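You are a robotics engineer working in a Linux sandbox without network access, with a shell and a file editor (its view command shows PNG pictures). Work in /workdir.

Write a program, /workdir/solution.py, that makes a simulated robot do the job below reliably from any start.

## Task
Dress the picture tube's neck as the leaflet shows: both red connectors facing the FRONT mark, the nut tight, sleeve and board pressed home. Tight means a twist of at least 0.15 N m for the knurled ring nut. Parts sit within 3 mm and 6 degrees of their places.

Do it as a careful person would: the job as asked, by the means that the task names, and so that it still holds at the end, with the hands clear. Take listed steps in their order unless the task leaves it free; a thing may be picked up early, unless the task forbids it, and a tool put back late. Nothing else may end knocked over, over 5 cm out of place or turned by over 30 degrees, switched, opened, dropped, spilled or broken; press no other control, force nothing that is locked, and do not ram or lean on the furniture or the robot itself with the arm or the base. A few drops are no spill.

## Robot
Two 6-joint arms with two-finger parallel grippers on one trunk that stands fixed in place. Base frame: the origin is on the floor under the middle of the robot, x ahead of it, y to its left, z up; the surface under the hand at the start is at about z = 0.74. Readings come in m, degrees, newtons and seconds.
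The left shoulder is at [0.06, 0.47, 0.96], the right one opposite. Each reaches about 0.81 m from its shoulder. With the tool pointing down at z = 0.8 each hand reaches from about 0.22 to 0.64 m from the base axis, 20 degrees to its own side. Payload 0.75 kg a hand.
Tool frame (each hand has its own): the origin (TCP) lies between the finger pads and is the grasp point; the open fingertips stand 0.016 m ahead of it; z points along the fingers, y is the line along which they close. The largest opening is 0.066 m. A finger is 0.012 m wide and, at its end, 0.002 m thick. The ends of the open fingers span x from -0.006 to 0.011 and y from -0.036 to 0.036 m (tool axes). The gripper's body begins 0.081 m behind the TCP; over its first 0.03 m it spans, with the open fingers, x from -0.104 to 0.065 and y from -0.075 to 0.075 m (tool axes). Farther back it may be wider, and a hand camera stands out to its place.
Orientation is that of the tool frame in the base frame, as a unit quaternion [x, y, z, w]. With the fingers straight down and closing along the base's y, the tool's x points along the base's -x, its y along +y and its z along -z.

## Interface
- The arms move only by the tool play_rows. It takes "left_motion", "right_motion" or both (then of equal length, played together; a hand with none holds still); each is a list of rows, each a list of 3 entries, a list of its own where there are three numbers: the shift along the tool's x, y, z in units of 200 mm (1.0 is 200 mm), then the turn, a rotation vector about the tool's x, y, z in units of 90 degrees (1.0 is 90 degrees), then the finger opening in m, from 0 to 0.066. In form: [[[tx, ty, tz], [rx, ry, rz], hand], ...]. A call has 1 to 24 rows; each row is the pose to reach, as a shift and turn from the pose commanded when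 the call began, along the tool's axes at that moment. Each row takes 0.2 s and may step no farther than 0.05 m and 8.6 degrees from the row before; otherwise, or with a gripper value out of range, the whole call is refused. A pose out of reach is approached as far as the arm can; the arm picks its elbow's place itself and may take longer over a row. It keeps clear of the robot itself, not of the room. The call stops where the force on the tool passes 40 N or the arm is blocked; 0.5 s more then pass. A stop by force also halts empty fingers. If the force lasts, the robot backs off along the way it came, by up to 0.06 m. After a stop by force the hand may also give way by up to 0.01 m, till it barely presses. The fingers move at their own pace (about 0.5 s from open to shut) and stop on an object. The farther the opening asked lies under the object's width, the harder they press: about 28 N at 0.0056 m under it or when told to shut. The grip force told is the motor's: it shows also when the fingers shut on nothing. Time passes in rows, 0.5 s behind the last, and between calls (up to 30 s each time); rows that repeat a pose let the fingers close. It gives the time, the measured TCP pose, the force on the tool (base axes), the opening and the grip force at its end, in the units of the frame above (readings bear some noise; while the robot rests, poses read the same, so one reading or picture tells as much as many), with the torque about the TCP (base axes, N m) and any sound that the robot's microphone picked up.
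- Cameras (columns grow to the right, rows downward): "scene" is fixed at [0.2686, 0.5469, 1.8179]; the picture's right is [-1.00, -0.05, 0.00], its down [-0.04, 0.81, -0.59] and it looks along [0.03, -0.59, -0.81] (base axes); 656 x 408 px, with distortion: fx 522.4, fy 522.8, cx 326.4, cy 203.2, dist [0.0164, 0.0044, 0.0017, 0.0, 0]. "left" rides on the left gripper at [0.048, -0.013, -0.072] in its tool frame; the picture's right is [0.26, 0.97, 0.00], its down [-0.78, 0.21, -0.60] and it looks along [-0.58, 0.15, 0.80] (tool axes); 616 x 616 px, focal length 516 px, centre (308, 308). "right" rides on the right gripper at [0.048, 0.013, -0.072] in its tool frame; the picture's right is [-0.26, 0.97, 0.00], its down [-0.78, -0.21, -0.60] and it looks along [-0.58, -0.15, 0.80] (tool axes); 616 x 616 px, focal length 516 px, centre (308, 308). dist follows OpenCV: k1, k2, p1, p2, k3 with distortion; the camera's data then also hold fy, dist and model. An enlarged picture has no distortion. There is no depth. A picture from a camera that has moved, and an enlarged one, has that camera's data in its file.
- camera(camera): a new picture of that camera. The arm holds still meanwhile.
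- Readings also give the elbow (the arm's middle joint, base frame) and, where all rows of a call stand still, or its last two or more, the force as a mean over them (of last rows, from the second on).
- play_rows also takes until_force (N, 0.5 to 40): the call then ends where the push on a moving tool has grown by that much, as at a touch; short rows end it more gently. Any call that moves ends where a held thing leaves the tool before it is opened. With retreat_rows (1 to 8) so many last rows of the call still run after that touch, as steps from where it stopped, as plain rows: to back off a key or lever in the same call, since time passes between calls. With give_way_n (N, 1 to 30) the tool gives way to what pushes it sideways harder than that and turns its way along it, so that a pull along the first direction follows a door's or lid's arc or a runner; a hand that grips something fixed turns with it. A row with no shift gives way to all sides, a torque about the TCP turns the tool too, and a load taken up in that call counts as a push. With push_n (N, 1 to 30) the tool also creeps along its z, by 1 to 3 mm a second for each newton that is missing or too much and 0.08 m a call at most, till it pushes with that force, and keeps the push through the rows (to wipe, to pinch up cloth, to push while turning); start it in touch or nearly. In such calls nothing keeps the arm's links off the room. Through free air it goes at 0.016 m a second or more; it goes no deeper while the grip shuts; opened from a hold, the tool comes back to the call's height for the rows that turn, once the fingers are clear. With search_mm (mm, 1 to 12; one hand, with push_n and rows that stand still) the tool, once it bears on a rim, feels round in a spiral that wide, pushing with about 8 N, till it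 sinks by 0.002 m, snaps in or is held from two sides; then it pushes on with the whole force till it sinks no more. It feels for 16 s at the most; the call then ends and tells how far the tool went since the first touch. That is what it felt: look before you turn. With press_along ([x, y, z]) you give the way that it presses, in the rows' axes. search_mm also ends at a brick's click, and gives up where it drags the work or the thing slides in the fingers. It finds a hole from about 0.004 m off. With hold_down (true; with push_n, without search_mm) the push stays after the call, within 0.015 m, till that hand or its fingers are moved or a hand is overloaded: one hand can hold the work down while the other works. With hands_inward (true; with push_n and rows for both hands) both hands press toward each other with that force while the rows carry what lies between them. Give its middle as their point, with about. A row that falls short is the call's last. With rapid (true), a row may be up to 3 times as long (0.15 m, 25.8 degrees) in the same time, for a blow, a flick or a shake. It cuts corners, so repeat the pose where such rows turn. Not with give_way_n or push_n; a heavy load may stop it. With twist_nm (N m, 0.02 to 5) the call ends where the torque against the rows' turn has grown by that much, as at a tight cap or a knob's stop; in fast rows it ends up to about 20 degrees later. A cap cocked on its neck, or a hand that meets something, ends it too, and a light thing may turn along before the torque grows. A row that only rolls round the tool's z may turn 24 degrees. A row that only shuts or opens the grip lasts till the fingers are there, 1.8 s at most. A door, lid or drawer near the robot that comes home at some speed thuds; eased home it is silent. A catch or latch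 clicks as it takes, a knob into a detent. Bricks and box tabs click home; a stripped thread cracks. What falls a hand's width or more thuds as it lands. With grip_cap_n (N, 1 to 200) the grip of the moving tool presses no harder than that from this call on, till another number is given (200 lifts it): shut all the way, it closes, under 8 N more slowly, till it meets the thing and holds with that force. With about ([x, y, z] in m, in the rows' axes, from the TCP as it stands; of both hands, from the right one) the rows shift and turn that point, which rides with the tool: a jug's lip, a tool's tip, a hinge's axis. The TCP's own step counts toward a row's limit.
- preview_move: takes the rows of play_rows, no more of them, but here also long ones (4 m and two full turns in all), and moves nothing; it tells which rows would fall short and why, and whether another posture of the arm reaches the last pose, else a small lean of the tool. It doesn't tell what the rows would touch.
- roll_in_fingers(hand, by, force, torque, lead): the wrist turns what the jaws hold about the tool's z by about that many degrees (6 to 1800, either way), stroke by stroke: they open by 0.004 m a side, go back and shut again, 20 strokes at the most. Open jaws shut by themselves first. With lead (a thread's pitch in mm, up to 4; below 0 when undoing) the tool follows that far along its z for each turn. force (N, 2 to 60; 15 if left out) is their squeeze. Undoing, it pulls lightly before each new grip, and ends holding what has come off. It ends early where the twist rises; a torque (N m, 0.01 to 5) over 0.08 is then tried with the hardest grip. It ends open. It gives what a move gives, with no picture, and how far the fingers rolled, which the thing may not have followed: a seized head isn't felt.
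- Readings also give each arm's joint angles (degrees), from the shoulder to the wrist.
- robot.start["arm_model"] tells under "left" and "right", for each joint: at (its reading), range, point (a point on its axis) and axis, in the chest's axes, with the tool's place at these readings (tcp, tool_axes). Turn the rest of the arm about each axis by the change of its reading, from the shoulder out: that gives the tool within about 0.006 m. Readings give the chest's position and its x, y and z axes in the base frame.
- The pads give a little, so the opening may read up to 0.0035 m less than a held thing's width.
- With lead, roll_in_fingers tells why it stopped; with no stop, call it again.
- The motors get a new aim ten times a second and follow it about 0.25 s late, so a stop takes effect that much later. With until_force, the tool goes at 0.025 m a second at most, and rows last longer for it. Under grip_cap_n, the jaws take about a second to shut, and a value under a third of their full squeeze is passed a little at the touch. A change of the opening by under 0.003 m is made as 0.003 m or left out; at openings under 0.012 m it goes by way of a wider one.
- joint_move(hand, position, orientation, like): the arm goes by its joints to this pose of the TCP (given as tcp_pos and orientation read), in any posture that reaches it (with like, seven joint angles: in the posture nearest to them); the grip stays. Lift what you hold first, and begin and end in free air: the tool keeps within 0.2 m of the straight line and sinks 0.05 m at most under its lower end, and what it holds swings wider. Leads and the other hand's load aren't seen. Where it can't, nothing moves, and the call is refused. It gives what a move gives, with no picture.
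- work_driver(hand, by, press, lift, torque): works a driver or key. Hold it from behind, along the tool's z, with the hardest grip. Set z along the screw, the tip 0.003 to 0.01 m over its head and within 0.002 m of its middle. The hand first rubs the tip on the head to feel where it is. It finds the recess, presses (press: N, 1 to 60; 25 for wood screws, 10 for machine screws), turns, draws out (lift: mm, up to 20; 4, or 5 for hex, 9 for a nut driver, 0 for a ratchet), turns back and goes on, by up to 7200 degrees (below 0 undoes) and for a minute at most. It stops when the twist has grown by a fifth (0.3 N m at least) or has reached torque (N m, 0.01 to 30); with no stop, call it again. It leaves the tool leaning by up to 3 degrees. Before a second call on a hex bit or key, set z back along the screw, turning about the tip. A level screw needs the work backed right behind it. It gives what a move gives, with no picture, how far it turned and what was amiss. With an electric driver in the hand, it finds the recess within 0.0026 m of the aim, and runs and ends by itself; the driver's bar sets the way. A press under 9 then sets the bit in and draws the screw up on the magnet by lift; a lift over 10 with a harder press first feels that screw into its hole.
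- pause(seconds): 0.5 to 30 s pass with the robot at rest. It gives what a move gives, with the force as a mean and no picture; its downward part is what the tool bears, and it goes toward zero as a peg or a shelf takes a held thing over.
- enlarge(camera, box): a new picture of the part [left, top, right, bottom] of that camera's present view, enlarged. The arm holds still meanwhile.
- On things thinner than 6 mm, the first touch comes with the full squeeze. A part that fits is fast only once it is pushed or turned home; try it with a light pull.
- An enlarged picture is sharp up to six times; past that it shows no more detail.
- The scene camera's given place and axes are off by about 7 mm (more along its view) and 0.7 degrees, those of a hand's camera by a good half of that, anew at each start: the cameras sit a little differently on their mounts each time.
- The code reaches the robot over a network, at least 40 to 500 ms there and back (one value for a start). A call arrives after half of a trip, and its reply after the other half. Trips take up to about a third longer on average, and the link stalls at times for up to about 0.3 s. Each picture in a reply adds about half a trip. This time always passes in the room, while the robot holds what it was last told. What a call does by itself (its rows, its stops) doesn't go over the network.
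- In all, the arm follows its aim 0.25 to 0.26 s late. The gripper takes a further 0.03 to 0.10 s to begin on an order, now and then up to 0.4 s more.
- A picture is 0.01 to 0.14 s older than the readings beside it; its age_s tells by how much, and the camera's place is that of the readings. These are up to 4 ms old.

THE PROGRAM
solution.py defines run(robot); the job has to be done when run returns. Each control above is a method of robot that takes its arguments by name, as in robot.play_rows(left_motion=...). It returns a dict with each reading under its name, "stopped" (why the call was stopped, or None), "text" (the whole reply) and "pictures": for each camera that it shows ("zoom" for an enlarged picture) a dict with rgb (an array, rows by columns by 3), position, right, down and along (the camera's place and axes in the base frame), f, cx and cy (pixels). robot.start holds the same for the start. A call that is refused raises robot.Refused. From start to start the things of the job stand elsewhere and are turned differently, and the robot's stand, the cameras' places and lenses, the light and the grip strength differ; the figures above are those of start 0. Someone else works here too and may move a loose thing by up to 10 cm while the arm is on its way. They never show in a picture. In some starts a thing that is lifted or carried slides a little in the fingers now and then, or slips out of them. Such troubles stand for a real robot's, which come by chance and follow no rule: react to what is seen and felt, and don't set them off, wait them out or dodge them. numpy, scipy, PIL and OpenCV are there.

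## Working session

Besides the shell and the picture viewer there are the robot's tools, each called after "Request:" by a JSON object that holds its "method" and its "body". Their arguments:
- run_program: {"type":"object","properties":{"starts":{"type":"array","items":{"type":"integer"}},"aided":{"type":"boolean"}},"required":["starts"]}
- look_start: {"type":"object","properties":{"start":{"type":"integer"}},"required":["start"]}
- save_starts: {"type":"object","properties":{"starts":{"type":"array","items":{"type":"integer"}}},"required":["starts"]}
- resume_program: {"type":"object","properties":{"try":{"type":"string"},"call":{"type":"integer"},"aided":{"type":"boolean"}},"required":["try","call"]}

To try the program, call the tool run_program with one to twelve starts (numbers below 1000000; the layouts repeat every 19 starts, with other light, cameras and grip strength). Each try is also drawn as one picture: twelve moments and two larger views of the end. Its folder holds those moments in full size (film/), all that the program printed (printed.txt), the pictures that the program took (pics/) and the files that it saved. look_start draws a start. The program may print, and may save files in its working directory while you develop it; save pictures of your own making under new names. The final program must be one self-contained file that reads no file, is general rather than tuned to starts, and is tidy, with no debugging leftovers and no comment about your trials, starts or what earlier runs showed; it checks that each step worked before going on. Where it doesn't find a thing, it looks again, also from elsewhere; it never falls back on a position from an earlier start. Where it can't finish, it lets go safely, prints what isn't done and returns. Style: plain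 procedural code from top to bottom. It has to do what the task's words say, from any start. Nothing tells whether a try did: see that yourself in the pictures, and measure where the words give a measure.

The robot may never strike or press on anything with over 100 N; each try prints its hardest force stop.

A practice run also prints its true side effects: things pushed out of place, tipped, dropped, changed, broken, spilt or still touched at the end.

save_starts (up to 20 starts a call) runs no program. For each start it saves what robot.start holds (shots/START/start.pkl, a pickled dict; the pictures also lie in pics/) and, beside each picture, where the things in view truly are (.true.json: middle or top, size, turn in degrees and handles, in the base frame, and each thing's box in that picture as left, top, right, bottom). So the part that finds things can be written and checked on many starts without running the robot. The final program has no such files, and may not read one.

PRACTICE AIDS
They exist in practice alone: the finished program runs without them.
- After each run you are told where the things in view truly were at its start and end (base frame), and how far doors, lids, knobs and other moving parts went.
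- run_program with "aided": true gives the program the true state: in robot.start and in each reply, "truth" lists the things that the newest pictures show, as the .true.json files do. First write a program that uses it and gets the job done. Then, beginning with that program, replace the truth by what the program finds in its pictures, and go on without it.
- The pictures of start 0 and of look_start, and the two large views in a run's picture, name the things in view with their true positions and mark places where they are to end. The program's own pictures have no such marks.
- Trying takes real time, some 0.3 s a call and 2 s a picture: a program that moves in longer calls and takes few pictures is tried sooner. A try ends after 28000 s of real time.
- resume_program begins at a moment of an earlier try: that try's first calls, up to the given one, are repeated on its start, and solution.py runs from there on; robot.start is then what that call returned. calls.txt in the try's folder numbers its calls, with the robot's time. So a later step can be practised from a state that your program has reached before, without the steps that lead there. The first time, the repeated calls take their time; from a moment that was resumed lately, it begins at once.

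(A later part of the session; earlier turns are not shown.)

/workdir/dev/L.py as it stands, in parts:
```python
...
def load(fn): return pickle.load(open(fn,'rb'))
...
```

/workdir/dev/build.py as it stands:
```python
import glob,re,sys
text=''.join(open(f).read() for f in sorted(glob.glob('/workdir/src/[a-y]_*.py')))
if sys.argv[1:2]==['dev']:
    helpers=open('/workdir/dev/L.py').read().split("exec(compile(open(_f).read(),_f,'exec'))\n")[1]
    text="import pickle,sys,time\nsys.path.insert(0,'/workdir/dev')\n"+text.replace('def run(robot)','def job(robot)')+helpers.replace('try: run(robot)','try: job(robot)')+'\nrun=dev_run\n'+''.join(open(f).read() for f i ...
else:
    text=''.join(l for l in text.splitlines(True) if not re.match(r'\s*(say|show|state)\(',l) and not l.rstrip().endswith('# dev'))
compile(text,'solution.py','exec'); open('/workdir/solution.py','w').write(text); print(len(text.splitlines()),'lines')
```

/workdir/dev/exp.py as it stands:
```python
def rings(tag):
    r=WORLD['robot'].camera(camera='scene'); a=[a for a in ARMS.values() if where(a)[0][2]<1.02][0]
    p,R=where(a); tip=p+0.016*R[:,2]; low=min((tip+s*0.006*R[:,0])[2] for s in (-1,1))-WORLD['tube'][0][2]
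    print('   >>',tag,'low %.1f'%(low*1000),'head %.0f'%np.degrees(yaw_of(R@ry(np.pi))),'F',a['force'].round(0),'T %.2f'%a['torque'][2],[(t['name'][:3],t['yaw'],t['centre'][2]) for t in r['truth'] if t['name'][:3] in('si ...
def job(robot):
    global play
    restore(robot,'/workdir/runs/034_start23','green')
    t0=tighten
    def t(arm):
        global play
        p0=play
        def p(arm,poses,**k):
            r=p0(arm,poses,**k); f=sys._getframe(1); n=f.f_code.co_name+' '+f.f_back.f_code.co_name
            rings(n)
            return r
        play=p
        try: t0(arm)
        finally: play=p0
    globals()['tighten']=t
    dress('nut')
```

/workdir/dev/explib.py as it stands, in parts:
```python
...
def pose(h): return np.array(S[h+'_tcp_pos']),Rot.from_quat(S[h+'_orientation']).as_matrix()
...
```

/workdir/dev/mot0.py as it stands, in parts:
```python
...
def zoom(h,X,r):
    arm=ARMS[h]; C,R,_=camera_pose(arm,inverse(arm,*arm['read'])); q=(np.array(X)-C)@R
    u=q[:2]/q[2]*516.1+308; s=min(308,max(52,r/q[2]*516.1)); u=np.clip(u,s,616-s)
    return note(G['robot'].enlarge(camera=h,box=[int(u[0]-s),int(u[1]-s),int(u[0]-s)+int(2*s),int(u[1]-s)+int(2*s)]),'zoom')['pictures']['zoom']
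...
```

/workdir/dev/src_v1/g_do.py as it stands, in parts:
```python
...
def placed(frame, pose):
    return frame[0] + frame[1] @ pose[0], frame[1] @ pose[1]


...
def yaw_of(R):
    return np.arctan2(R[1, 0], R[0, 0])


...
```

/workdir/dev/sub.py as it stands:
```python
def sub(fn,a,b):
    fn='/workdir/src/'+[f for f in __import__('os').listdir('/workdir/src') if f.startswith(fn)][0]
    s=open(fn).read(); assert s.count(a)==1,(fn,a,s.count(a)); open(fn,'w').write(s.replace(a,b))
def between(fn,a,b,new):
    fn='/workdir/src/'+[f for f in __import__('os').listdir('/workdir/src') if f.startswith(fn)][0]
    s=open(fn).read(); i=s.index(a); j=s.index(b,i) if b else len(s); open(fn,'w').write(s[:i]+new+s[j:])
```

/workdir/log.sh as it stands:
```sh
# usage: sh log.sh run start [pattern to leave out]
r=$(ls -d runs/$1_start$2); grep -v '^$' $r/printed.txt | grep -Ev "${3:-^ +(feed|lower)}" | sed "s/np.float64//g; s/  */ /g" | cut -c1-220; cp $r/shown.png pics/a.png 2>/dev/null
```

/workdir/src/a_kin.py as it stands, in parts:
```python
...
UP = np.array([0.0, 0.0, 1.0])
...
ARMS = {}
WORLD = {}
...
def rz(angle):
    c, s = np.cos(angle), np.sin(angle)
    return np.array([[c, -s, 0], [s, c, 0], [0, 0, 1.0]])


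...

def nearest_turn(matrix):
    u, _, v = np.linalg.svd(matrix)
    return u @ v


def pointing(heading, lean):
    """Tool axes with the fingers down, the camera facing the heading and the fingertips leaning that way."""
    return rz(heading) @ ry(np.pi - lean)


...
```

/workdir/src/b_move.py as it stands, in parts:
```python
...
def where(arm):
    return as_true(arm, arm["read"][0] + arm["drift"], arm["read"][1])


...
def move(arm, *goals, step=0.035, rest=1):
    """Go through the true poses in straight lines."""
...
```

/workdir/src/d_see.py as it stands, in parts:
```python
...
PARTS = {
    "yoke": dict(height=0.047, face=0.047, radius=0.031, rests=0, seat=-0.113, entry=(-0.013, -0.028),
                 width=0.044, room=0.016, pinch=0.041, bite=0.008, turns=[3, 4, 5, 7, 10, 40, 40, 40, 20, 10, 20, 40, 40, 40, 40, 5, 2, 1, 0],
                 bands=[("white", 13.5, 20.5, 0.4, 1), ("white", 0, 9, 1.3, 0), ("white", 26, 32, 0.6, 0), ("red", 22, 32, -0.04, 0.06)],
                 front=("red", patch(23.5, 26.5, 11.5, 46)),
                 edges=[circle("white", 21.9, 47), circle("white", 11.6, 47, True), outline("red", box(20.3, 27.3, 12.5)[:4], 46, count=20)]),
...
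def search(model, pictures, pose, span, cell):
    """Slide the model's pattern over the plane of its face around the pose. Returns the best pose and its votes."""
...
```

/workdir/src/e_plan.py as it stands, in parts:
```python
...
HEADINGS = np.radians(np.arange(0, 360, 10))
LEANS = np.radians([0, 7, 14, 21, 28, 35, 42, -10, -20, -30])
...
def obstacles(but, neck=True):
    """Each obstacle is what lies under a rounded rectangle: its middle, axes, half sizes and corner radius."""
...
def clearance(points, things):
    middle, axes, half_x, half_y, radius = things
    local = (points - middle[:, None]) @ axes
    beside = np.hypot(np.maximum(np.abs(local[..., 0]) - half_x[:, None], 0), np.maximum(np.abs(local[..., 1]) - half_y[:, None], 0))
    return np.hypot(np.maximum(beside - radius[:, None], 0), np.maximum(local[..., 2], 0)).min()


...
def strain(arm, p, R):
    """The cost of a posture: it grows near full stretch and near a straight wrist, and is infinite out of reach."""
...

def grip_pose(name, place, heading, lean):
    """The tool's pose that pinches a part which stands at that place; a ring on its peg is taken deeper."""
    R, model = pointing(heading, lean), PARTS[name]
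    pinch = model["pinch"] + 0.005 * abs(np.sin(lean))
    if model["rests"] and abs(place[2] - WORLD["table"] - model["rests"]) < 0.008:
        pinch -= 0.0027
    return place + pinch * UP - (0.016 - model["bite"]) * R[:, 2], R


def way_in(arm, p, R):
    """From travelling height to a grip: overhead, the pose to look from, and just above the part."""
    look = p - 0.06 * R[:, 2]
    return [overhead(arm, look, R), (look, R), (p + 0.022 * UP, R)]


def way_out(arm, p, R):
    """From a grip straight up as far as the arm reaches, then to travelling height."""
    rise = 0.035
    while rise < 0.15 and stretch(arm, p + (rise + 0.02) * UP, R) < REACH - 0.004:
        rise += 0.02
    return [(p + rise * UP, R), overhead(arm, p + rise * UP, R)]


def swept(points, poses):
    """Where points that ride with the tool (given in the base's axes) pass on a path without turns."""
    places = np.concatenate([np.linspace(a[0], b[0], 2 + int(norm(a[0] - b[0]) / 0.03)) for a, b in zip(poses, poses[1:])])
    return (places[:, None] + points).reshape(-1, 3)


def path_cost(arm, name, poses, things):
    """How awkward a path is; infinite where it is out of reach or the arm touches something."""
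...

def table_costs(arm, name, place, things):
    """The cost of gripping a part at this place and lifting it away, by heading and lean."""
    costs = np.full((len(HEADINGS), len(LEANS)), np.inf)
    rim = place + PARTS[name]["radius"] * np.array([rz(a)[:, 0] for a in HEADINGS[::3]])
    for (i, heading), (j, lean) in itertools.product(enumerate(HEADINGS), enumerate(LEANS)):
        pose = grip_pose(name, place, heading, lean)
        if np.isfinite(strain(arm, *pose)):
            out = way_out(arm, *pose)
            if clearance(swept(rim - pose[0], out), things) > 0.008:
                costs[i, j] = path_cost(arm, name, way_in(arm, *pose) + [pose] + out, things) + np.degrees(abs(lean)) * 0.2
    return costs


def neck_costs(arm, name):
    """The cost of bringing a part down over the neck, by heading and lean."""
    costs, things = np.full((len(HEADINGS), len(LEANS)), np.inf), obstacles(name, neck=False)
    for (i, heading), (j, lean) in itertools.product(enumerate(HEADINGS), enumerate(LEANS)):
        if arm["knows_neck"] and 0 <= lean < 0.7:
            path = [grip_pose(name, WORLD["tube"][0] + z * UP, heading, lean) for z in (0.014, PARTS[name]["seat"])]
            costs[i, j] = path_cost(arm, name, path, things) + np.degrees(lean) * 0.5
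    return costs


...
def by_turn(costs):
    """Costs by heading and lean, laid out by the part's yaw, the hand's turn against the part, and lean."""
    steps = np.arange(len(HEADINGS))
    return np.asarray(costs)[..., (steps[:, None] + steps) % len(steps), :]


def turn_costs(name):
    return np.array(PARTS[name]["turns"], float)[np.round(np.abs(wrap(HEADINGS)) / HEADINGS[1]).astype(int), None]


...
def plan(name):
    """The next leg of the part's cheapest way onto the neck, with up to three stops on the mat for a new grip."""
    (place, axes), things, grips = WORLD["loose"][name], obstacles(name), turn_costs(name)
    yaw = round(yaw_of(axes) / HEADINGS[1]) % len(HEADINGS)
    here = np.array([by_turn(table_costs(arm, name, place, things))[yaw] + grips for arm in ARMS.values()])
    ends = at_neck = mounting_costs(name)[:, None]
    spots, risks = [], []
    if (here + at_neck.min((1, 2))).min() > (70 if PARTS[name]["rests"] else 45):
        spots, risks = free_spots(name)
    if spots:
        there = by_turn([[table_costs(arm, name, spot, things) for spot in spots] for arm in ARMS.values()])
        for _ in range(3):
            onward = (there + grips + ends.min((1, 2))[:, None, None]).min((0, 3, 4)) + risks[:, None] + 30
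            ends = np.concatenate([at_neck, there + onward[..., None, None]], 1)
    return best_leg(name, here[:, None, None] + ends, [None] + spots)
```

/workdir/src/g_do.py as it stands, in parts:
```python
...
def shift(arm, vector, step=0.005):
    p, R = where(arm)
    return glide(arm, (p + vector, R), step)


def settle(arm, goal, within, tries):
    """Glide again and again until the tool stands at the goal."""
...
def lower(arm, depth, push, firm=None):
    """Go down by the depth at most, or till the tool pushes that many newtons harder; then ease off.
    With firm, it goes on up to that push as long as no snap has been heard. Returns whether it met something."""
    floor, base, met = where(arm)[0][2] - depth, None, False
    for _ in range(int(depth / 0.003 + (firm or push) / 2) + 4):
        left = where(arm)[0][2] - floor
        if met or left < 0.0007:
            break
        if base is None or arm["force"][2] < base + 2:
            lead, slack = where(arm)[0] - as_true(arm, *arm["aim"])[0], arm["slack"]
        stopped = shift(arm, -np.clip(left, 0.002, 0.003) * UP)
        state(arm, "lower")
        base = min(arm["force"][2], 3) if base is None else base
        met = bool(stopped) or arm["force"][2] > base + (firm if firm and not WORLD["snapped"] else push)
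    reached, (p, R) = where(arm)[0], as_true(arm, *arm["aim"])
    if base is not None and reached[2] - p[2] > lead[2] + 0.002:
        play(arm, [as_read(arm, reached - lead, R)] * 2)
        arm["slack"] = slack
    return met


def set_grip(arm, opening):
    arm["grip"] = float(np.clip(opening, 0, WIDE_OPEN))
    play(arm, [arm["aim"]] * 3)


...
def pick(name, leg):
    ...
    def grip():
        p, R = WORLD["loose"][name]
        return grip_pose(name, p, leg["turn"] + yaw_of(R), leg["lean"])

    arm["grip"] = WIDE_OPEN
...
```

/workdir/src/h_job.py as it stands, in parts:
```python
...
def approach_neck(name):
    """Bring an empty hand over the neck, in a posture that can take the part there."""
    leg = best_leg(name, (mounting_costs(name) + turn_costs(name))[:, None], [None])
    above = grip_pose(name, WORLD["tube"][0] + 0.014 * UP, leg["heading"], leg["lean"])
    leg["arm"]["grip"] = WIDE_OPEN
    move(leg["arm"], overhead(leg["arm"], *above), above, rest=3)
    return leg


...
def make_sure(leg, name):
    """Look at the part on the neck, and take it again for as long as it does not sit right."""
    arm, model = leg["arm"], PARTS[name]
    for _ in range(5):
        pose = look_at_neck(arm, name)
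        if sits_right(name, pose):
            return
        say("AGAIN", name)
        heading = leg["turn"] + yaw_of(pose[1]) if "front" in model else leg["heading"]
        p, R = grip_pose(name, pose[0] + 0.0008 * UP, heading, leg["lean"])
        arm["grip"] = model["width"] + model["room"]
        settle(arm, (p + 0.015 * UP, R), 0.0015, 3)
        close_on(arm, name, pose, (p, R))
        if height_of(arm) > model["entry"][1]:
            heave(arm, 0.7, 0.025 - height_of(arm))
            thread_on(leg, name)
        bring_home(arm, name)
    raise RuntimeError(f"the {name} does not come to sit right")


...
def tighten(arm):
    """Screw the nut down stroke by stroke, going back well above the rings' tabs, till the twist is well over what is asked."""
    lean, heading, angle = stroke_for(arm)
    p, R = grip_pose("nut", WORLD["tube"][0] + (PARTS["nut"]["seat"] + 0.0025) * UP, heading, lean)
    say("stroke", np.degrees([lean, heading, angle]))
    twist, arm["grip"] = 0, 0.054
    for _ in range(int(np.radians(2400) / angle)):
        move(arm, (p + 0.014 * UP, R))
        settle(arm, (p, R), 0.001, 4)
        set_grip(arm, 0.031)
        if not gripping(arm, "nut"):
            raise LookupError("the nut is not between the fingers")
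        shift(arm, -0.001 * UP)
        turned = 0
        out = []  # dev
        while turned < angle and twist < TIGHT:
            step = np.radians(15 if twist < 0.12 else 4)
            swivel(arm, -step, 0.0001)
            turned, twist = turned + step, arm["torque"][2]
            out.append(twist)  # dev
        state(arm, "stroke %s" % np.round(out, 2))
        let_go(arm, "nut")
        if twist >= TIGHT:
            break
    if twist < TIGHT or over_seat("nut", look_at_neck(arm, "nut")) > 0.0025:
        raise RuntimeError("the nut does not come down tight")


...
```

```bash
cd /workdir; grep -E '>>|stroke' runs/035_start23/printed.txt | sed 's/  */ /g; s/np.float64//g' | cut -c1-150 | awk 'NR<=70'
```

```text
stroke [ 35. 100. 100.]
 >> move tighten low -24.5 head 100 F [-6. -5. 0.] T -0.10 [('six', -90.0, 0.899), ('knu', -28.0, 0.911)]
 >> glide settle low -35.7 head 100 F [1. 1. 2.] T 0.11 [('six', -90.0, 0.899), ('knu', -28.0, 0.911)]
 >> glide settle low -39.6 head 100 F [0. 1. 1.] T -0.03 [('six', -90.0, 0.899), ('knu', -28.0, 0.911)]
 >> set_grip tighten low -40.2 head 100 F [0. 0. 2.] T 0.02 [('six', -90.0, 0.899), ('knu', -30.0, 0.911)]
 >> glide shift low -40.2 head 100 F [-6. -5. 3.] T -0.05 [('six', -90.0, 0.899), ('knu', -30.0, 0.911)]
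 >> glide swivel low -40.3 head 86 F [6. 5. 1.] T 0.10 [('six', -90.0, 0.899), ('knu', -44.0, 0.911)]
 >> glide swivel low -40.3 head 71 F [ 8. 6. -0.] T 0.04 [('six', -90.0, 0.899), ('knu', -59.0, 0.911)]
 >> glide swivel low -40.5 head 56 F [ 6. 5. -1.] T 0.04 [('six', -90.0, 0.899), ('knu', -74.0, 0.911)]
 >> glide swivel low -40.2 head 41 F [ 1. -1. 0.] T 0.05 [('six', -90.0, 0.899), ('knu', -90.0, 0.911)]
 >> glide swivel low -40.3 head 25 F [-1. -3. -1.] T 0.10 [('six', -90.0, 0.899), ('knu', -106.0, 0.911)]
 >> glide swivel low -40.3 head 10 F [-2. -6. 0.] T 0.11 [('six', -90.0, 0.899), ('knu', -121.0, 0.911)]
 >> glide swivel low -40.3 head -5 F [-2. -6. -2.] T 0.12 [('six', -90.0, 0.899), ('knu', -136.0, 0.911)]
 stroke [0.1 0.04 0.04 0.05 0.1 0.11 0.12] [ -7.5 0.7 -23.8] lag [ 0.8 -2.5 2.5] -0.4 F [-2. -6. -2.] o 38.9
 >> set_grip let_go low -40.6 head -5 F [-3. -7. -1.] T 0.08 [('six', -90.0, 0.899), ('knu', -137.0, 0.911)]
 >> heave let_go low -39.6 head -5 F [-1. -2. -2.] T 0.07 [('six', -90.0, 0.899), ('knu', -137.0, 0.911)]
 >> glide shift low -12.8 head -5 F [ 1. 0. -3.] T 0.06 [('six', -90.0, 0.899), ('knu', -137.0, 0.911)]
 >> move tighten low -24.6 head 100 F [-6. -5. -1.] T -0.06 [('six', -90.0, 0.899), ('knu', -137.0, 0.911)]
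 >> glide settle low -36.3 head 100 F [-0. 1. 2.] T 0.09 [('six', -90.0, 0.899), ('knu', -137.0, 0.911)]
 >> glide settle low -41.4 head 100 F [6. 5. 1.] T 0.10 [('six', -90.0, 0.9), ('knu', -137.0, 0.911)]
 >> glide settle low -41.9 head 100 F [ 3. 3. -2.] T -0.09 [('six', -90.0, 0.9), ('knu', -137.0, 0.911)]
 >> glide settle low -39.6 head 100 F [ 5. 5. -1.] T 0.04 [('six', -90.0, 0.899), ('knu', -137.0, 0.911)]
 >> set_grip tighten low -39.2 head 100 F [ 3. 4. -3.] T -0.10 [('six', -90.0, 0.899), ('knu', -141.0, 0.911)]
 >> glide shift low -39.4 head 100 F [4. 4. 0.] T 0.05 [('six', -90.0, 0.899), ('knu', -141.0, 0.911)]
 >> glide swivel low -39.5 head 95 F [ 8. 5. -1.] T 0.08 [('six', -90.0, 0.899), ('knu', -145.0, 0.911)]
 >> glide swivel low -39.6 head 81 F [ 6. 4. -2.] T 0.07 [('six', -90.0, 0.899), ('knu', -160.0, 0.911)]
 >> glide swivel low -39.7 head 65 F [4. 3. 0.] T 0.04 [('six', -90.0, 0.899), ('knu', -175.0, 0.91)]
 >> glide swivel low -39.5 head 50 F [6. 6. 0.] T 0.00 [('six', -90.0, 0.899), ('knu', 169.0, 0.91)]
 >> glide swivel low -39.5 head 35 F [-1. -3. -0.] T 0.09 [('six', -90.0, 0.899), ('knu', 155.0, 0.91)]
 >> glide swivel low -39.7 head 20 F [-2. -5. 0.] T 0.07 [('six', -90.0, 0.899), ('knu', 139.0, 0.91)]
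 >> glide swivel low -39.5 head 5 F [-2. -5. 0.] T 0.11 [('six', -90.0, 0.899), ('knu', 124.0, 0.91)]
 >> glide swivel low -39.8 head -10 F [-2. -7. -1.] T 0.12 [('six', -90.0, 0.899), ('knu', 109.0, 0.91)]
 stroke [0.08 0.07 0.04 0. 0.09 0.07 0.11 0.12] [ -8.3 1.5 -23.3] lag [ 0.4 -3. -1.4] -0.9 F [-2. -7. -1.] o 39.9
 >> set_grip let_go low -39.3 head -9 F [-2. -6. -1.] T 0.08 [('six', -90.0, 0.899), ('knu', 109.0, 0.91)]
 >> heave let_go low -35.6 head -9 F [ 2. 3. -2.] T 0.02 [('six', -90.0, 0.899), ('knu', 109.0, 0.91)]
 >> glide shift low -7.1 head -9 F [ 1. 2. -3.] T 0.09 [('six', -90.0, 0.899), ('knu', 109.0, 0.91)]
 >> move tighten low -24.3 head 100 F [-7. -5. -1.] T -0.08 [('six', -90.0, 0.899), ('knu', 109.0, 0.91)]
 >> glide settle low -37.3 head 100 F [-1. -0. 1.] T 0.08 [('six', -90.0, 0.899), ('knu', 109.0, 0.91)]
 >> glide settle low -38.9 head 100 F [-3. -2. 1.] T 0.00 [('six', -90.0, 0.899), ('knu', 109.0, 0.91)]
 >> set_grip tighten low -39.3 head 100 F [-6. -5. 3.] T -0.11 [('six', -90.0, 0.899), ('knu', 108.0, 0.91)]
 >> glide shift low -39.3 head 100 F [-5. -4. 3.] T 0.01 [('six', -90.0, 0.899), ('knu', 108.0, 0.91)]
 >> glide swivel low -39.3 head 97 F [6. 3. 1.] T 0.13 [('six', -90.0, 0.899), ('knu', 105.0, 0.91)]
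 >> glide swivel low -39.3 head 93 F [5. 3. 1.] T 0.14 [('six', -90.0, 0.899), ('knu', 101.0, 0.91)]
 >> glide swivel low -39.4 head 89 F [4. 3. 2.] T 0.14 [('six', -90.0, 0.899), ('knu', 97.0, 0.91)]
 >> glide swivel low -39.5 head 84 F [6. 5. 0.] T 0.07 [('six', -90.0, 0.899), ('knu', 93.0, 0.91)]
 >> glide swivel low -39.4 head 69 F [5. 3. 1.] T 0.03 [('six', -90.0, 0.899), ('knu', 77.0, 0.91)]
 >> glide swivel low -39.5 head 54 F [ 3. 4. -0.] T 0.04 [('six', -90.0, 0.899), ('knu', 63.0, 0.91)]
 >> glide swivel low -39.6 head 39 F [-1. -1. -1.] T 0.03 [('six', -90.0, 0.899), ('knu', 49.0, 0.91)]
 >> glide swivel low -39.1 head 24 F [-2. -4. -1.] T 0.13 [('six', -90.0, 0.899), ('knu', 34.0, 0.91)]
 >> glide swivel low -39.2 head 20 F [-2. -4. -1.] T 0.11 [('six', -90.0, 0.899), ('knu', 30.0, 0.91)]
 >> glide swivel low -39.6 head 5 F [-3. -6. -1.] T 0.08 [('six', -90.0, 0.899), ('knu', 15.0, 0.91)]
 >> glide swivel low -39.4 head -10 F [-4. -8. -0.] T 0.12 [('six', -90.0, 0.899), ('knu', 0.0, 0.91)]
 stroke [0.13 0.14 0.14 0.07 0.03 0.04 0.03 0.13 0.11 0.08 0.12] [ -6.6 1.5 -22.9] lag [-0.9 -0.7 2.2] -0.2 F [-4. -8. -0.] o 39.3
 >> set_grip let_go low -40.8 head -10 F [-5. -7. -1.] T 0.06 [('six', -90.0, 0.899), ('knu', 0.0, 0.91)]
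 >> heave let_go low -38.9 head -10 F [-0. 1. -2.] T 0.08 [('six', -90.0, 0.899), ('knu', 0.0, 0.91)]
 >> glide shift low -10.1 head -10 F [-0. 0. -3.] T 0.07 [('six', -90.0, 0.899), ('knu', 0.0, 0.91)]
 >> move tighten low -23.8 head 100 F [-6. -5. -1.] T -0.11 [('six', -90.0, 0.899), ('knu', 0.0, 0.91)]
 >> glide settle low -36.6 head 100 F [1. 2. 2.] T 0.13 [('six', -90.0, 0.899), ('knu', 0.0, 0.91)]
 >> glide settle low -41.7 head 100 F [-5. -4. 1.] T -0.07 [('six', -90.0, 0.899), ('knu', 0.0, 0.91)]
 >> glide settle low -40.3 head 100 F [ 8. 7. -0.] T 0.10 [('six', -91.0, 0.899), ('knu', 0.0, 0.91)]
 >> set_grip tighten low -40.2 head 100 F [ 1. 3. -0.] T -0.11 [('six', -91.0, 0.899), ('knu', -1.0, 0.91)]
 >> glide shift low -40.2 head 100 F [ 6. 4. -0.] T 0.07 [('six', -91.0, 0.899), ('knu', -1.0, 0.91)]
 >> glide swivel low -40.3 head 96 F [ 8. 6. -0.] T 0.08 [('six', -91.0, 0.899), ('knu', -5.0, 0.91)]
 >> glide swivel low -40.6 head 82 F [ 6. 5. -1.] T 0.08 [('six', -91.0, 0.899), ('knu', -19.0, 0.91)]
 >> glide swivel low -40.6 head 67 F [ 5. 5. -0.] T 0.04 [('six', -91.0, 0.899), ('knu', -34.0, 0.91)]
 >> glide swivel low -40.5 head 52 F [ 4. 5. -3.] T 0.01 [('six', -91.0, 0.899), ('knu', -50.0, 0.91)]
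 >> glide swivel low -40.6 head 37 F [-1. -2. -1.] T 0.06 [('six', -91.0, 0.899), ('knu', -65.0, 0.909)]
 >> glide swivel low -40.6 head 22 F [-0. -3. 0.] T 0.12 [('six', -91.0, 0.899), ('knu', -80.0, 0.909)]
 >> glide swivel low -40.6 head 18 F [-1. -4. 0.] T 0.15 [('six', -91.0, 0.899), ('knu', -84.0, 0.909)]
 >> glide swivel low -40.7 head 14 F [-1. -4. -0.] T 0.13 [('six', -91.0, 0.899), ('knu', -88.0, 0.909)]
```

```bash
cd /workdir && grep -E '>>' runs/035_start23/printed.txt | sed 's/  */ /g; s/np.float64//g' | cut -c1-150 | python3 -c "
import sys,re
prev=None;last=''
for l in sys.stdin:
    m=re.search(r\"'six', ([-0-9.]+), ([0-9.]+)\",l)
    if not m: continue
    if prev and m.groups()!=prev: print('   ',last.strip()[3:70]); print('*',l.strip()[3:])
    prev=m.groups(); last=l
" | head -70
```

```text
    glide settle low -36.3 head 100 F [-0. 1. 2.] T 0.09 [('six', -90.0
* glide settle low -41.4 head 100 F [6. 5. 1.] T 0.10 [('six', -90.0, 0.9), ('knu', -137.0, 0.911)]
    glide settle low -41.9 head 100 F [ 3. 3. -2.] T -0.09 [('six', -90
* glide settle low -39.6 head 100 F [ 5. 5. -1.] T 0.04 [('six', -90.0, 0.899), ('knu', -137.0, 0.911)]
    glide settle low -41.7 head 100 F [-5. -4. 1.] T -0.07 [('six', -90
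* glide settle low -40.3 head 100 F [ 8. 7. -0.] T 0.10 [('six', -91.0, 0.899), ('knu', 0.0, 0.91)]
    glide settle low -41.5 head 100 F [6. 4. 1.] T 0.12 [('six', -91.0,
* glide settle low -41.2 head 100 F [ 3. 3. -3.] T -0.05 [('six', -92.0, 0.899), ('knu', -115.0, 0.909)]
    glide shift low -40.9 head 100 F [ 3. 2. -1.] T -0.05 [('six', -92.
* glide swivel low -41.0 head 85 F [7. 6. 1.] T 0.09 [('six', -100.0, 0.899), ('knu', 123.0, 0.909)]
    glide swivel low -41.0 head 85 F [7. 6. 1.] T 0.09 [('six', -100.0,
* glide swivel low -41.2 head 70 F [7. 7. 0.] T 0.05 [('six', -103.0, 0.899), ('knu', 108.0, 0.909)]
    glide swivel low -41.2 head 70 F [7. 7. 0.] T 0.05 [('six', -103.0,
* glide swivel low -41.2 head 55 F [ 7. 7. -1.] T 0.01 [('six', -113.0, 0.899), ('knu', 93.0, 0.909)]
    glide swivel low -41.2 head 55 F [ 7. 7. -1.] T 0.01 [('six', -113.
* glide swivel low -41.0 head 40 F [-1. -1. -1.] T 0.02 [('six', -128.0, 0.899), ('knu', 78.0, 0.909)]
    glide swivel low -41.0 head 40 F [-1. -1. -1.] T 0.02 [('six', -128
* glide swivel low -41.3 head 25 F [-0. -2. 0.] T 0.13 [('six', -143.0, 0.899), ('knu', 63.0, 0.908)]
    glide swivel low -41.3 head 25 F [-0. -2. 0.] T 0.13 [('six', -143.
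* glide swivel low -41.3 head 21 F [-1. -3. -0.] T 0.14 [('six', -147.0, 0.899), ('knu', 59.0, 0.908)]
    glide swivel low -41.3 head 21 F [-1. -3. -0.] T 0.14 [('six', -147
* glide swivel low -41.2 head 17 F [-2. -2. -0.] T 0.13 [('six', -150.0, 0.899), ('knu', 55.0, 0.908)]
    glide swivel low -41.2 head 17 F [-2. -2. -0.] T 0.13 [('six', -150
* glide swivel low -41.3 head 13 F [-2. -5. -0.] T 0.11 [('six', -154.0, 0.899), ('knu', 51.0, 0.908)]
    glide swivel low -41.3 head 13 F [-2. -5. -0.] T 0.11 [('six', -154
* glide swivel low -41.4 head -2 F [-4. -6. -0.] T 0.12 [('six', -169.0, 0.899), ('knu', 36.0, 0.908)]
    glide swivel low -41.2 head 96 F [7. 6. 1.] T 0.11 [('six', -169.0,
* glide swivel low -40.9 head 81 F [6. 5. 0.] T 0.08 [('six', 178.0, 0.899), ('knu', 17.0, 0.908)]
    glide swivel low -40.9 head 81 F [6. 5. 0.] T 0.08 [('six', 178.0, 
* glide swivel low -41.3 head 66 F [ 5. 3. -0.] T 0.09 [('six', 165.0, 0.899), ('knu', 2.0, 0.908)]
    glide swivel low -41.3 head 66 F [ 5. 3. -0.] T 0.09 [('six', 165.0
* glide swivel low -41.2 head 51 F [ 3. 3. -1.] T 0.02 [('six', 150.0, 0.899), ('knu', -13.0, 0.908)]
    glide swivel low -41.2 head 51 F [ 3. 3. -1.] T 0.02 [('six', 150.0
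* glide swivel low -41.1 head 36 F [-4. -7. 0.] T 0.07 [('six', 137.0, 0.899), ('knu', -28.0, 0.908)]
    glide swivel low -41.1 head 36 F [-4. -7. 0.] T 0.07 [('six', 137.0
* glide swivel low -41.1 head 21 F [-4. -7. -1.] T 0.12 [('six', 123.0, 0.899), ('knu', -43.0, 0.908)]
    glide swivel low -41.1 head 21 F [-4. -7. -1.] T 0.12 [('six', 123.
* glide swivel low -41.1 head 17 F [-2. -6. -1.] T 0.14 [('six', 119.0, 0.899), ('knu', -47.0, 0.908)]
    glide swivel low -41.1 head 17 F [-2. -6. -1.] T 0.14 [('six', 119.
* glide swivel low -41.3 head 13 F [-5. -8. 0.] T 0.11 [('six', 115.0, 0.899), ('knu', -51.0, 0.908)]
    glide swivel low -41.3 head 13 F [-5. -8. 0.] T 0.11 [('six', 115.0
* glide swivel low -41.2 head -2 F [-2. -7. 1.] T 0.14 [('six', 100.0, 0.899), ('knu', -66.0, 0.908)]
    glide swivel low -41.2 head 81 F [7. 5. 1.] T 0.07 [('six', 100.0, 
* glide swivel low -41.1 head 67 F [ 6. 5. -1.] T 0.05 [('six', 94.0, 0.899), ('knu', -100.0, 0.908)]
    glide swivel low -41.1 head 67 F [ 6. 5. -1.] T 0.05 [('six', 94.0,
* glide swivel low -41.2 head 51 F [ 7. 7. -1.] T 0.03 [('six', 81.0, 0.899), ('knu', -115.0, 0.908)]
    glide swivel low -41.2 head 51 F [ 7. 7. -1.] T 0.03 [('six', 81.0,
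* glide swivel low -41.2 head 36 F [-1. -4. -0.] T 0.10 [('six', 66.0, 0.899), ('knu', -130.0, 0.908)]
    glide swivel low -41.2 head 36 F [-1. -4. -0.] T 0.10 [('six', 66.0
* glide swivel low -41.2 head 21 F [ 1. -2. -2.] T 0.15 [('six', 51.0, 0.899), ('knu', -145.0, 0.908)]
    glide swivel low -41.2 head 21 F [ 1. -2. -2.] T 0.15 [('six', 51.0
* glide swivel low -41.1 head 17 F [-3. -4. -1.] T 0.07 [('six', 48.0, 0.899), ('knu', -149.0, 0.908)]
    glide swivel low -41.1 head 17 F [-3. -4. -1.] T 0.07 [('six', 48.0
* glide swivel low -41.1 head 2 F [-0. -5. -2.] T 0.14 [('six', 33.0, 0.899), ('knu', -164.0, 0.908)]
    glide swivel low -41.1 head 2 F [-0. -5. -2.] T 0.14 [('six', 33.0,
* glide swivel low -41.1 head -2 F [-1. -5. -3.] T 0.17 [('six', 29.0, 0.899), ('knu', -168.0, 0.907)]
    glide swivel low -32.6 head 10 F [-2. -6. -2.] T 0.14 [('six', 29.0
* glide swivel low -32.6 head 6 F [-2. -5. -2.] T 0.14 [('six', 28.0, 0.899), ('knu', -12.0, 0.907)]
```

```bash
cd /workdir && grep -E '>>|stroke' runs/035_start23/printed.txt | sed 's/  */ /g; s/np.float64//g' | cut -c1-170 | tail -36; grep -h 'stroke \[' runs/034_start{49,41,43,45,46}/printed.txt | sed 's/  */ /g' | awk '/^stroke/{print prev; print $0} {prev=$0} END{print prev}' | cut -c1-200
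```

```text
 >> glide settle low -36.3 head 100 F [1. 2. 2.] T 0.08 [('six', 29.0, 0.899), ('knu', 83.0, 0.907)]
 >> glide settle low -45.1 head 100 F [6. 5. 1.] T 0.09 [('six', 29.0, 0.899), ('knu', 83.0, 0.907)]
 >> glide settle low -41.0 head 100 F [ 2. 2. -3.] T -0.06 [('six', 29.0, 0.899), ('knu', 83.0, 0.907)]
 >> glide settle low -32.5 head 101 F [-8. -5. -1.] T -0.07 [('six', 29.0, 0.899), ('knu', 83.0, 0.907)]
 >> set_grip tighten low -32.5 head 101 F [-4. -6. 3.] T -0.01 [('six', 29.0, 0.899), ('knu', 83.0, 0.907)]
 >> glide shift low -32.6 head 101 F [-0. -2. 9.] T 0.17 [('six', 29.0, 0.899), ('knu', 83.0, 0.907)]
 >> glide swivel low -32.3 head 97 F [4. 2. 2.] T 0.14 [('six', 29.0, 0.899), ('knu', 79.0, 0.907)]
 >> glide swivel low -32.3 head 93 F [4. 3. 2.] T 0.13 [('six', 29.0, 0.899), ('knu', 75.0, 0.907)]
 >> glide swivel low -32.6 head 89 F [5. 5. 1.] T 0.13 [('six', 29.0, 0.899), ('knu', 71.0, 0.907)]
 >> glide swivel low -32.6 head 85 F [5. 3. 1.] T 0.08 [('six', 29.0, 0.899), ('knu', 67.0, 0.907)]
 >> glide swivel low -32.7 head 70 F [4. 3. 0.] T 0.10 [('six', 29.0, 0.899), ('knu', 52.0, 0.907)]
 >> glide swivel low -32.5 head 55 F [ 2. 3. -2.] T 0.02 [('six', 29.0, 0.899), ('knu', 37.0, 0.907)]
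 >> glide swivel low -32.6 head 40 F [-2. -4. -2.] T 0.07 [('six', 29.0, 0.899), ('knu', 22.0, 0.907)]
 >> glide swivel low -32.7 head 24 F [-4. -6. -1.] T 0.05 [('six', 29.0, 0.899), ('knu', 7.0, 0.907)]
 >> glide swivel low -32.6 head 10 F [-2. -6. -2.] T 0.14 [('six', 29.0, 0.899), ('knu', -8.0, 0.907)]
 >> glide swivel low -32.6 head 6 F [-2. -5. -2.] T 0.14 [('six', 28.0, 0.899), ('knu', -12.0, 0.907)]
 >> glide swivel low -32.7 head 2 F [-2. -6. -2.] T 0.14 [('six', 28.0, 0.899), ('knu', -16.0, 0.907)]
 >> glide swivel low -32.7 head -2 F [-4. -8. -1.] T 0.20 [('six', 28.0, 0.899), ('knu', -20.0, 0.907)]
 stroke [0.14 0.13 0.13 0.08 0.1 0.02 0.07 0.05 0.14 0.14 0.14 0.2 ] [ -6.5 0.7 -16.2] lag [-0.6 -1.9 1.3] 0.3 F [-4. -8. -1.] o 38.6
 >> set_grip let_go low -33.1 head -2 F [-4. -7. 0.] T 0.08 [('six', 28.0, 0.899), ('knu', -20.0, 0.907)]
 >> heave let_go low -31.1 head -3 F [ 1. 1. -3.] T 0.09 [('six', 28.0, 0.899), ('knu', -20.0, 0.907)]
 >> glide shift low -3.8 head -2 F [ 1. -1. -3.] T 0.07 [('six', 28.0, 0.899), ('knu', -20.0, 0.907)]
 >> move tighten low -25.0 head 100 F [-7. -5. -2.] T -0.06 [('six', 28.0, 0.899), ('knu', -20.0, 0.907)]
 >> glide settle low -38.2 head 100 F [-4. -4. -0.] T -0.07 [('six', 28.0, 0.899), ('knu', -20.0, 0.907)]
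 >> glide settle low -39.1 head 100 F [5. 4. 1.] T 0.09 [('six', 28.0, 0.899), ('knu', -20.0, 0.907)]
 >> set_grip tighten low -39.2 head 100 F [6. 3. 3.] T 0.11 [('six', 28.0, 0.899), ('knu', -20.0, 0.907)]
 >> glide shift low -39.2 head 100 F [2. 1. 1.] T 0.08 [('six', 28.0, 0.899), ('knu', -20.0, 0.907)]
 >> glide swivel low -39.1 head 97 F [5. 2. 1.] T 0.21 [('six', 28.0, 0.899), ('knu', -24.0, 0.907)]
 >> glide swivel low -39.0 head 93 F [7. 5. 1.] T 0.20 [('six', 28.0, 0.899), ('knu', -28.0, 0.907)]
 >> glide swivel low -39.1 head 89 F [6. 5. 2.] T 0.33 [('six', 28.0, 0.899), ('knu', -32.0, 0.907)]
 >> glide swivel low -38.9 head 85 F [7. 4. 1.] T 0.39 [('six', 28.0, 0.899), ('knu', -35.0, 0.907)]
 >> glide swivel low -39.0 head 82 F [7. 4. 0.] T 0.42 [('six', 28.0, 0.899), ('knu', -38.0, 0.907)]
 stroke [0.21 0.2 0.33 0.39 0.42] [ -1.3 -6.6 -22.4] lag [ -0.1 -1.6 -10.1] 1.2 F [7. 4. 0.] o 39.9
 >> set_grip let_go low -39.4 head 81 F [ 7. 5. -0.] T 0.11 [('six', 28.0, 0.899), ('knu', -38.0, 0.907)]
 >> heave let_go low -39.2 head 81 F [ 6. 5. -1.] T 0.03 [('six', 28.0, 0.899), ('knu', -38.0, 0.907)]
 >> glide shift low -12.4 head 80 F [ 0. -0. -4.] T -0.12 [('six', 28.0, 0.899), ('knu', -38.0, 0.907)]

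stroke [ 35. 90. 100.]
 stroke [0.25 0.28 0.37 0.42] [ -2.5 -6.6 -21.4] lag [ 0.8 -1.4 -13.2] 1.1 F [ 7. 4. -1.] o 38.7
stroke [ 0. 50. 160.]
 stroke [0.1 0.5] [ -0.4 -0.5 -23.1] lag [ 1. -0.1 -6.7] 3.4 F [ 5. 5. -0.] o 38.9
stroke [ 0. 50. 160.]
 stroke [0.02 0.04 0.04 0.04 0.01 0.13 0.2 0.27 0.31 0.42] [ 0.8 -0.6 -24.3] lag [2. 1. 6.] 2.7 F [-1. -2. 7.] o 39.9
stroke [ 0. 50. 160.]
 stroke [0.03 0.03 0.01 0.05 0.07 0.15 0.18 0.27 0.32 0.37 0.48] [ 0.3 0.4 -24.6] lag [1.1 1.2 4.4] 3.4 F [-3. -2. 8.] o 39.4
stroke [ 0. 50. 160.]
 stroke [-0.01 0.01 0.04 0.02 0.03 0.09 0.33 0.39 0.42] [ 0.6 0.3 -25.4] lag [-0.5 -0.1 1.4] 3.0 F [-0. -0. 8.] o 38.7
```

```bash
cd /workdir && python3 - <<'EOF'
import sys,glob,cv2,numpy as np
fs=sorted(glob.glob('runs/034_start44/pics/*zoom.png'))
print(len(fs))
im=cv2.imread('runs/034_start44/shown.png'); print(im.shape)
n=im.shape[1]//308
t=lambda i: im[(i//n)*308:(i//n+1)*308,(i%n)*308:(i%n+1)*308]
cv2.imwrite('pics/a.png',np.vstack([np.hstack([cv2.resize(t(i),(400,400)) for i in (33,34,35)]),np.hstack([cv2.resize(t(i),(400,400)) for i in (36,37,38)])]))
EOF
```

```text
58
(1848, 2464, 3)
```

View /workdir/pics/a.png

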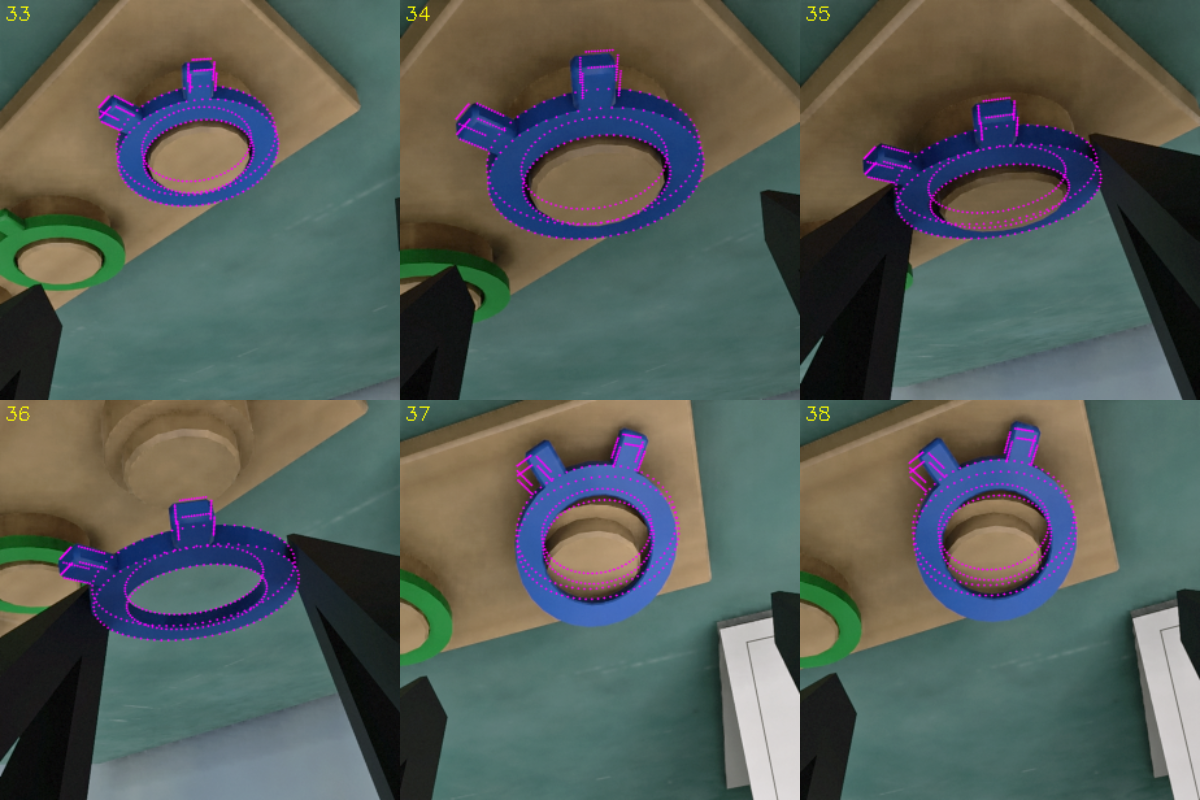

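```bash
cd /workdir && cat dev/sub.py; sed -n '1,/^def restore/p' dev/L.py; python3 - <<'EOF'
import json,glob
f=sorted(glob.glob('shots/*/pics/*scene*.true.json'))[0]
print(json.dumps(json.load(open(f)))[:1500])
EOF
```

```text
def sub(fn,a,b):
    fn='/workdir/src/'+[f for f in __import__('os').listdir('/workdir/src') if f.startswith(fn)][0]
    s=open(fn).read(); assert s.count(a)==1,(fn,a,s.count(a)); open(fn,'w').write(s.replace(a,b))
def between(fn,a,b,new):
    fn='/workdir/src/'+[f for f in __import__('os').listdir('/workdir/src') if f.startswith(fn)][0]
    s=open(fn).read(); i=s.index(a); j=s.index(b,i) if b else len(s); open(fn,'w').write(s[:i]+new+s[j:])
import glob as _g, pickle, sys, time
for _f in sorted(_g.glob('/workdir/src/[a-y]_*.py')):
    exec(compile(open(_f).read(),_f,'exec'))
np.set_printoptions(precision=4,suppress=True,linewidth=170)
D=np.degrees; Rd=np.radians
def dump(o,fn): pickle.dump(o,open(fn,'wb'))
def load(fn): return pickle.load(open(fn,'rb'))
def hush(): print('\n'*2500)
NAMES={'yoke':'deflection yoke','sleeve':'magnet sleeve','orange ring':'purity ring','blue ring':'four-pole ring','green ring':'six-pole ring','nut':'knurled ring nut','board':'neck board'}
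def yaw(R): return D(np.arctan2(R[1,0],R[0,0]))
def sheet(*a,**k):
    import common; common.sheet(*a,**k)
def draw(model,pic,pose,gamma=0.7,pts=True):
    im=(255*(pic['rgb']/255)**gamma).astype(np.uint8).copy()
    for e in model['edges']:
        for u in project(pic,pose[0]+e['at']@pose[1].T): cv2.circle(im,tuple(int(v) for v in np.clip((u-0.5)*16,-1e6,1e6)),20,(255,0,255),-1,cv2.LINE_AA,4)
    return im
def resid(model,pics,pose):
    out=[]
    for e in model['edges']:
        r=[]
        for p in pics:
            lv,n,m=edge_planes(e,p,*pose,0.0012)
            if not len(m): r.append('  -  '); continue
            i=np.array([np.argmin(norm(e['at']@pose[1].T-l)) for l in lv]); o=np.sum((e['off']@pose[1].T)[i]*n,1)
            r.append('%5.2f(%d)'%(np.median(-m/o)*1000,len(m)))
        out.append(e['colour'][:3]+' '+' '.join(r))
    return out
def save_world(fn='world.pkl'): dump((ARMS,{k:v for k,v in WORLD.items() if k!='robot'}),fn)
def load_world(fn):
    A,W=load(fn); r=WORLD.get('robot'); old={h:dict(a) for h,a in ARMS.items()}
    ARMS.clear(); ARMS.update(A); WORLD.update(W)
    for h in old:
        for k in ('read','aim','opening','force','slack'): ARMS[h][k]=old[h][k]
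SHOWN=[]; FITS=[]
def say(*a): print(*a)
def show(model,pic,pose,name=''):
    SHOWN.append(draw(model,pic,pose))
    FITS.append((name,{k:v for k,v in pic.items() if k!='arm'},pose))
def truth(name,cam='scene'):
    r=WORLD['robot'].camera(camera=cam)
    for t in r.get('truth') or []:
        if t['name']==NAMES[name]: return t
def state(arm,r=None,tag=''):
    p,R=where(arm); a=as_true(arm,*arm['aim'])[0]; cap=WORLD['tube'][0]
    print(tag,'tcp-cap',((p-cap)*1000).round(1),'lag',((p-a)*1000).round(1),'F',arm['force'].round(1),'open %.1f'%(arm['opening']*1000),r and r['stopped'],r and r.get('sound',''))
def finish(cols=5,scale=0.5):
    if SHOWN: sheet(SHOWN,'shown.png',cols,scale)
    dump(FITS,'fits.pkl'); hush()
def state(arm,r=None,tag=''):
    p,R=where(arm); a=as_true(arm,*arm['aim'])[0]; cap=WORLD['tube'][0]
    extra=[l for l in r['text'].split('\n') if not l.startswith(('time','left','right','chest','stops so'))] if r else ''
    print(tag,((p-cap)*1000).round(1),'lag',((p-a)*1000).round(1),'F',arm['force'].round(0),'o %.1f'%(arm['opening']*1000),extra or '')
def checkpoint(tag):
    r=note(WORLD['robot'].pause(seconds=0.5)); print('CHECKPOINT',tag,r['time'])
    W={k:v for k,v in WORLD.items() if k not in('robot','close')}; W['pictures']=[{k:v for k,v in p.items() if k not in('looks','spots','matches')} for p in W['pictures']]
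    dump((ARMS,W),'/workdir/dev/ck_%s.pkl'%tag)
def restore(robot,tag):
{"time_s": 0.0, "things": [{"name": "deflection yoke", "centre": [0.312, 0.154, 0.763], "size": [0.062, 0.062, 0.047], "yaw": -116.0, "tilt": 0, "foot_top_z": [0.74, 0.787], "box": [306, 329, 336, 363]}, {"name": "purity ring", "centre": [0.368, -0.575, 0.76], "size": [0.044, 0.051, 0.004], "yaw": -85.0, "tilt": 0, "foot_top_z": [0.758, 0.762], "box": [307, 94, 325, 105]}, {"name": "four-pole ring", "centre": [0.39, -0.443, 0.76], "size": [0.044, 0.051, 0.004], "yaw": -120.0, "tilt": 0, "foot_top_z": [0.758, 0.762], "box": [296, 126, 314, 140]}, {"name": "six-pole ring", "centre": [0.379, -0.509, 0.76], "size": [0.044, 0.051, 0.004], "yaw": -95.0, "tilt": 0, "foot_top_z": [0.758, 0.762], "box": [301, 110, 320, 122]}, {"name": "magnet sleeve", "centre": [0.344, 0.028, 0.756], "size": [0.042, 0.042, 0.032], "yaw": -104.0, "tilt": 0, "foot_top_z": [0.74, 0.772], "box": [301, 281, 319, 302]}, {"name": "knurled ring nut", "centre": [0.333, -0.36, 0.745], "size": [0.041, 0.041, 0.011], "yaw": 159.0, "tilt": 0, "foot_top_z": [0.74, 0.751], "box": [316, 152, 332, 165]}, {"name": "neck board", "centre": [0.298, -0.062, 0.754], "size": [0.056, 0.05, 0.028], "yaw": -143.0, "tilt": 0, "foot_top_z": [0.74, 0.768], "box": [316, 243, 348, 270]}, {"name": "leaflet", "centre": [0.619, -0.295, 0.873], "size": [0.42, 0.193, 0.265], "yaw": -110.0, "tilt": 0, "foot_top_z": [0.74, 1.005], "box": [114, 40, 281, 252]}, {"name": "peg board", "centre": [0.382, -0.51, 0.752], "size": [0.2, 0.075, 0.024
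```

```bash
cd /workdir && cp -r src dev/src_v2 && python3 - <<'EOF'
import sys; sys.path.insert(0,'dev')
from sub import *
sub('a','''def nearest_turn(matrix):''','''def upright(p, yaw=0.0):
    return p, rz(yaw)


def nearest_turn(matrix):''')
between('e','def grip_pose','def way_in','''def grip_pose(name, pose, hand_turn, lean):
    """The tool's pose that pinches a part at that pose, turned and leant against it; a ring on its peg is taken deeper."""
    R, model = pointing(hand_turn, lean), PARTS[name]
    pinch = model["pinch"] + 0.005 * abs(np.sin(lean))
    if model["rests"] and abs(pose[0][2] - WORLD["table"] - model["rests"]) < 0.008:
        pinch -= 0.0027
    return placed(pose, (pinch * UP - (0.016 - model["bite"]) * R[:, 2], R))


''')
between('e','def table_costs','def neck_costs','''def table_costs(arm, name, pose, things):
    """The cost of gripping a part at this pose and lifting it away, by the hand's turn and lean against it."""
    costs = np.full((len(HEADINGS), len(LEANS)), np.inf)
    rim = pose[0] + PARTS[name]["radius"] * np.array([rz(a)[:, 0] for a in HEADINGS[::3]])
    for (i, hand_turn), (j, lean) in itertools.product(enumerate(HEADINGS), enumerate(LEANS)):
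        grip = grip_pose(name, pose, hand_turn, lean)
        if np.isfinite(strain(arm, *grip)):
            out = way_out(arm, *grip)
            if clearance(swept(rim - grip[0], out), things) > 0.008:
                costs[i, j] = path_cost(arm, name, way_in(arm, *grip) + [grip] + out, things) + np.degrees(abs(lean)) * 0.2
    return costs


''')
sub('e','grip_pose(name, WORLD["tube"][0] + z * UP, heading, lean)','grip_pose(name, upright(WORLD["tube"][0] + z * UP), heading, lean)')
sub('e','''    (place, axes), things, grips = WORLD["loose"][name], obstacles(name), turn_costs(name)
    yaw = round(yaw_of(axes) / HEADINGS[1]) % len(HEADINGS)
    here = np.array([by_turn(table_costs(arm, name, place, things))[yaw] + grips for arm in ARMS.values()])
''','''    things, grips = obstacles(name), turn_costs(name)
    here = np.array([table_costs(arm, name, WORLD["loose"][name], things) + grips for arm in ARMS.values()])
''')
sub('e','table_costs(arm, name, spot, things)','table_costs(arm, name, upright(spot), things)')
sub('g','''        p, R = WORLD["loose"][name]
        return grip_pose(name, p, leg["turn"] + yaw_of(R), leg["lean"])
''','''        return grip_pose(name, WORLD["loose"][name], leg["turn"], leg["lean"])
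''')
sub('h','grip_pose(name, WORLD["tube"][0] + 0.014 * UP, leg','grip_pose(name, upright(WORLD["tube"][0] + 0.014 * UP), leg')
sub('h','grip_pose(name, pose[0] + 0.0008 * UP, heading','grip_pose(name, upright(pose[0] + 0.0008 * UP), heading')
sub('h','''    p, R = grip_pose("nut", WORLD["tube"][0] + (PARTS["nut"]["seat"] + 0.0025) * UP, heading, lean)
''','''    p, R = grip_pose("nut", upright(WORLD["tube"][0] + (PARTS["nut"]["seat"] + 0.002 + 0.007 * np.sin(lean)) * UP), heading, lean)
''')
sub('h','''        move(arm, (p + 0.014 * UP, R))
        settle(arm, (p, R), 0.001, 4)
        set_grip(arm, 0.031)
''','''        move(arm, (p + 0.022 * UP, R))
        settle(arm, (p + 0.012 * UP, R), 0.0015, 3)
        lower(arm, where(arm)[0][2] - p[2], 12)
        set_grip(arm, 0.031)
''')
sub('h','''        shift(arm, -0.001 * UP)
        turned = 0''','''        turned = 0''')
EOF
sed -i 's/        state(arm, "lower")/        state(arm, "lower")/' src/g_do.py
python3 dev/build.py dev dev/exp.py
```

```text
1414 lines
```

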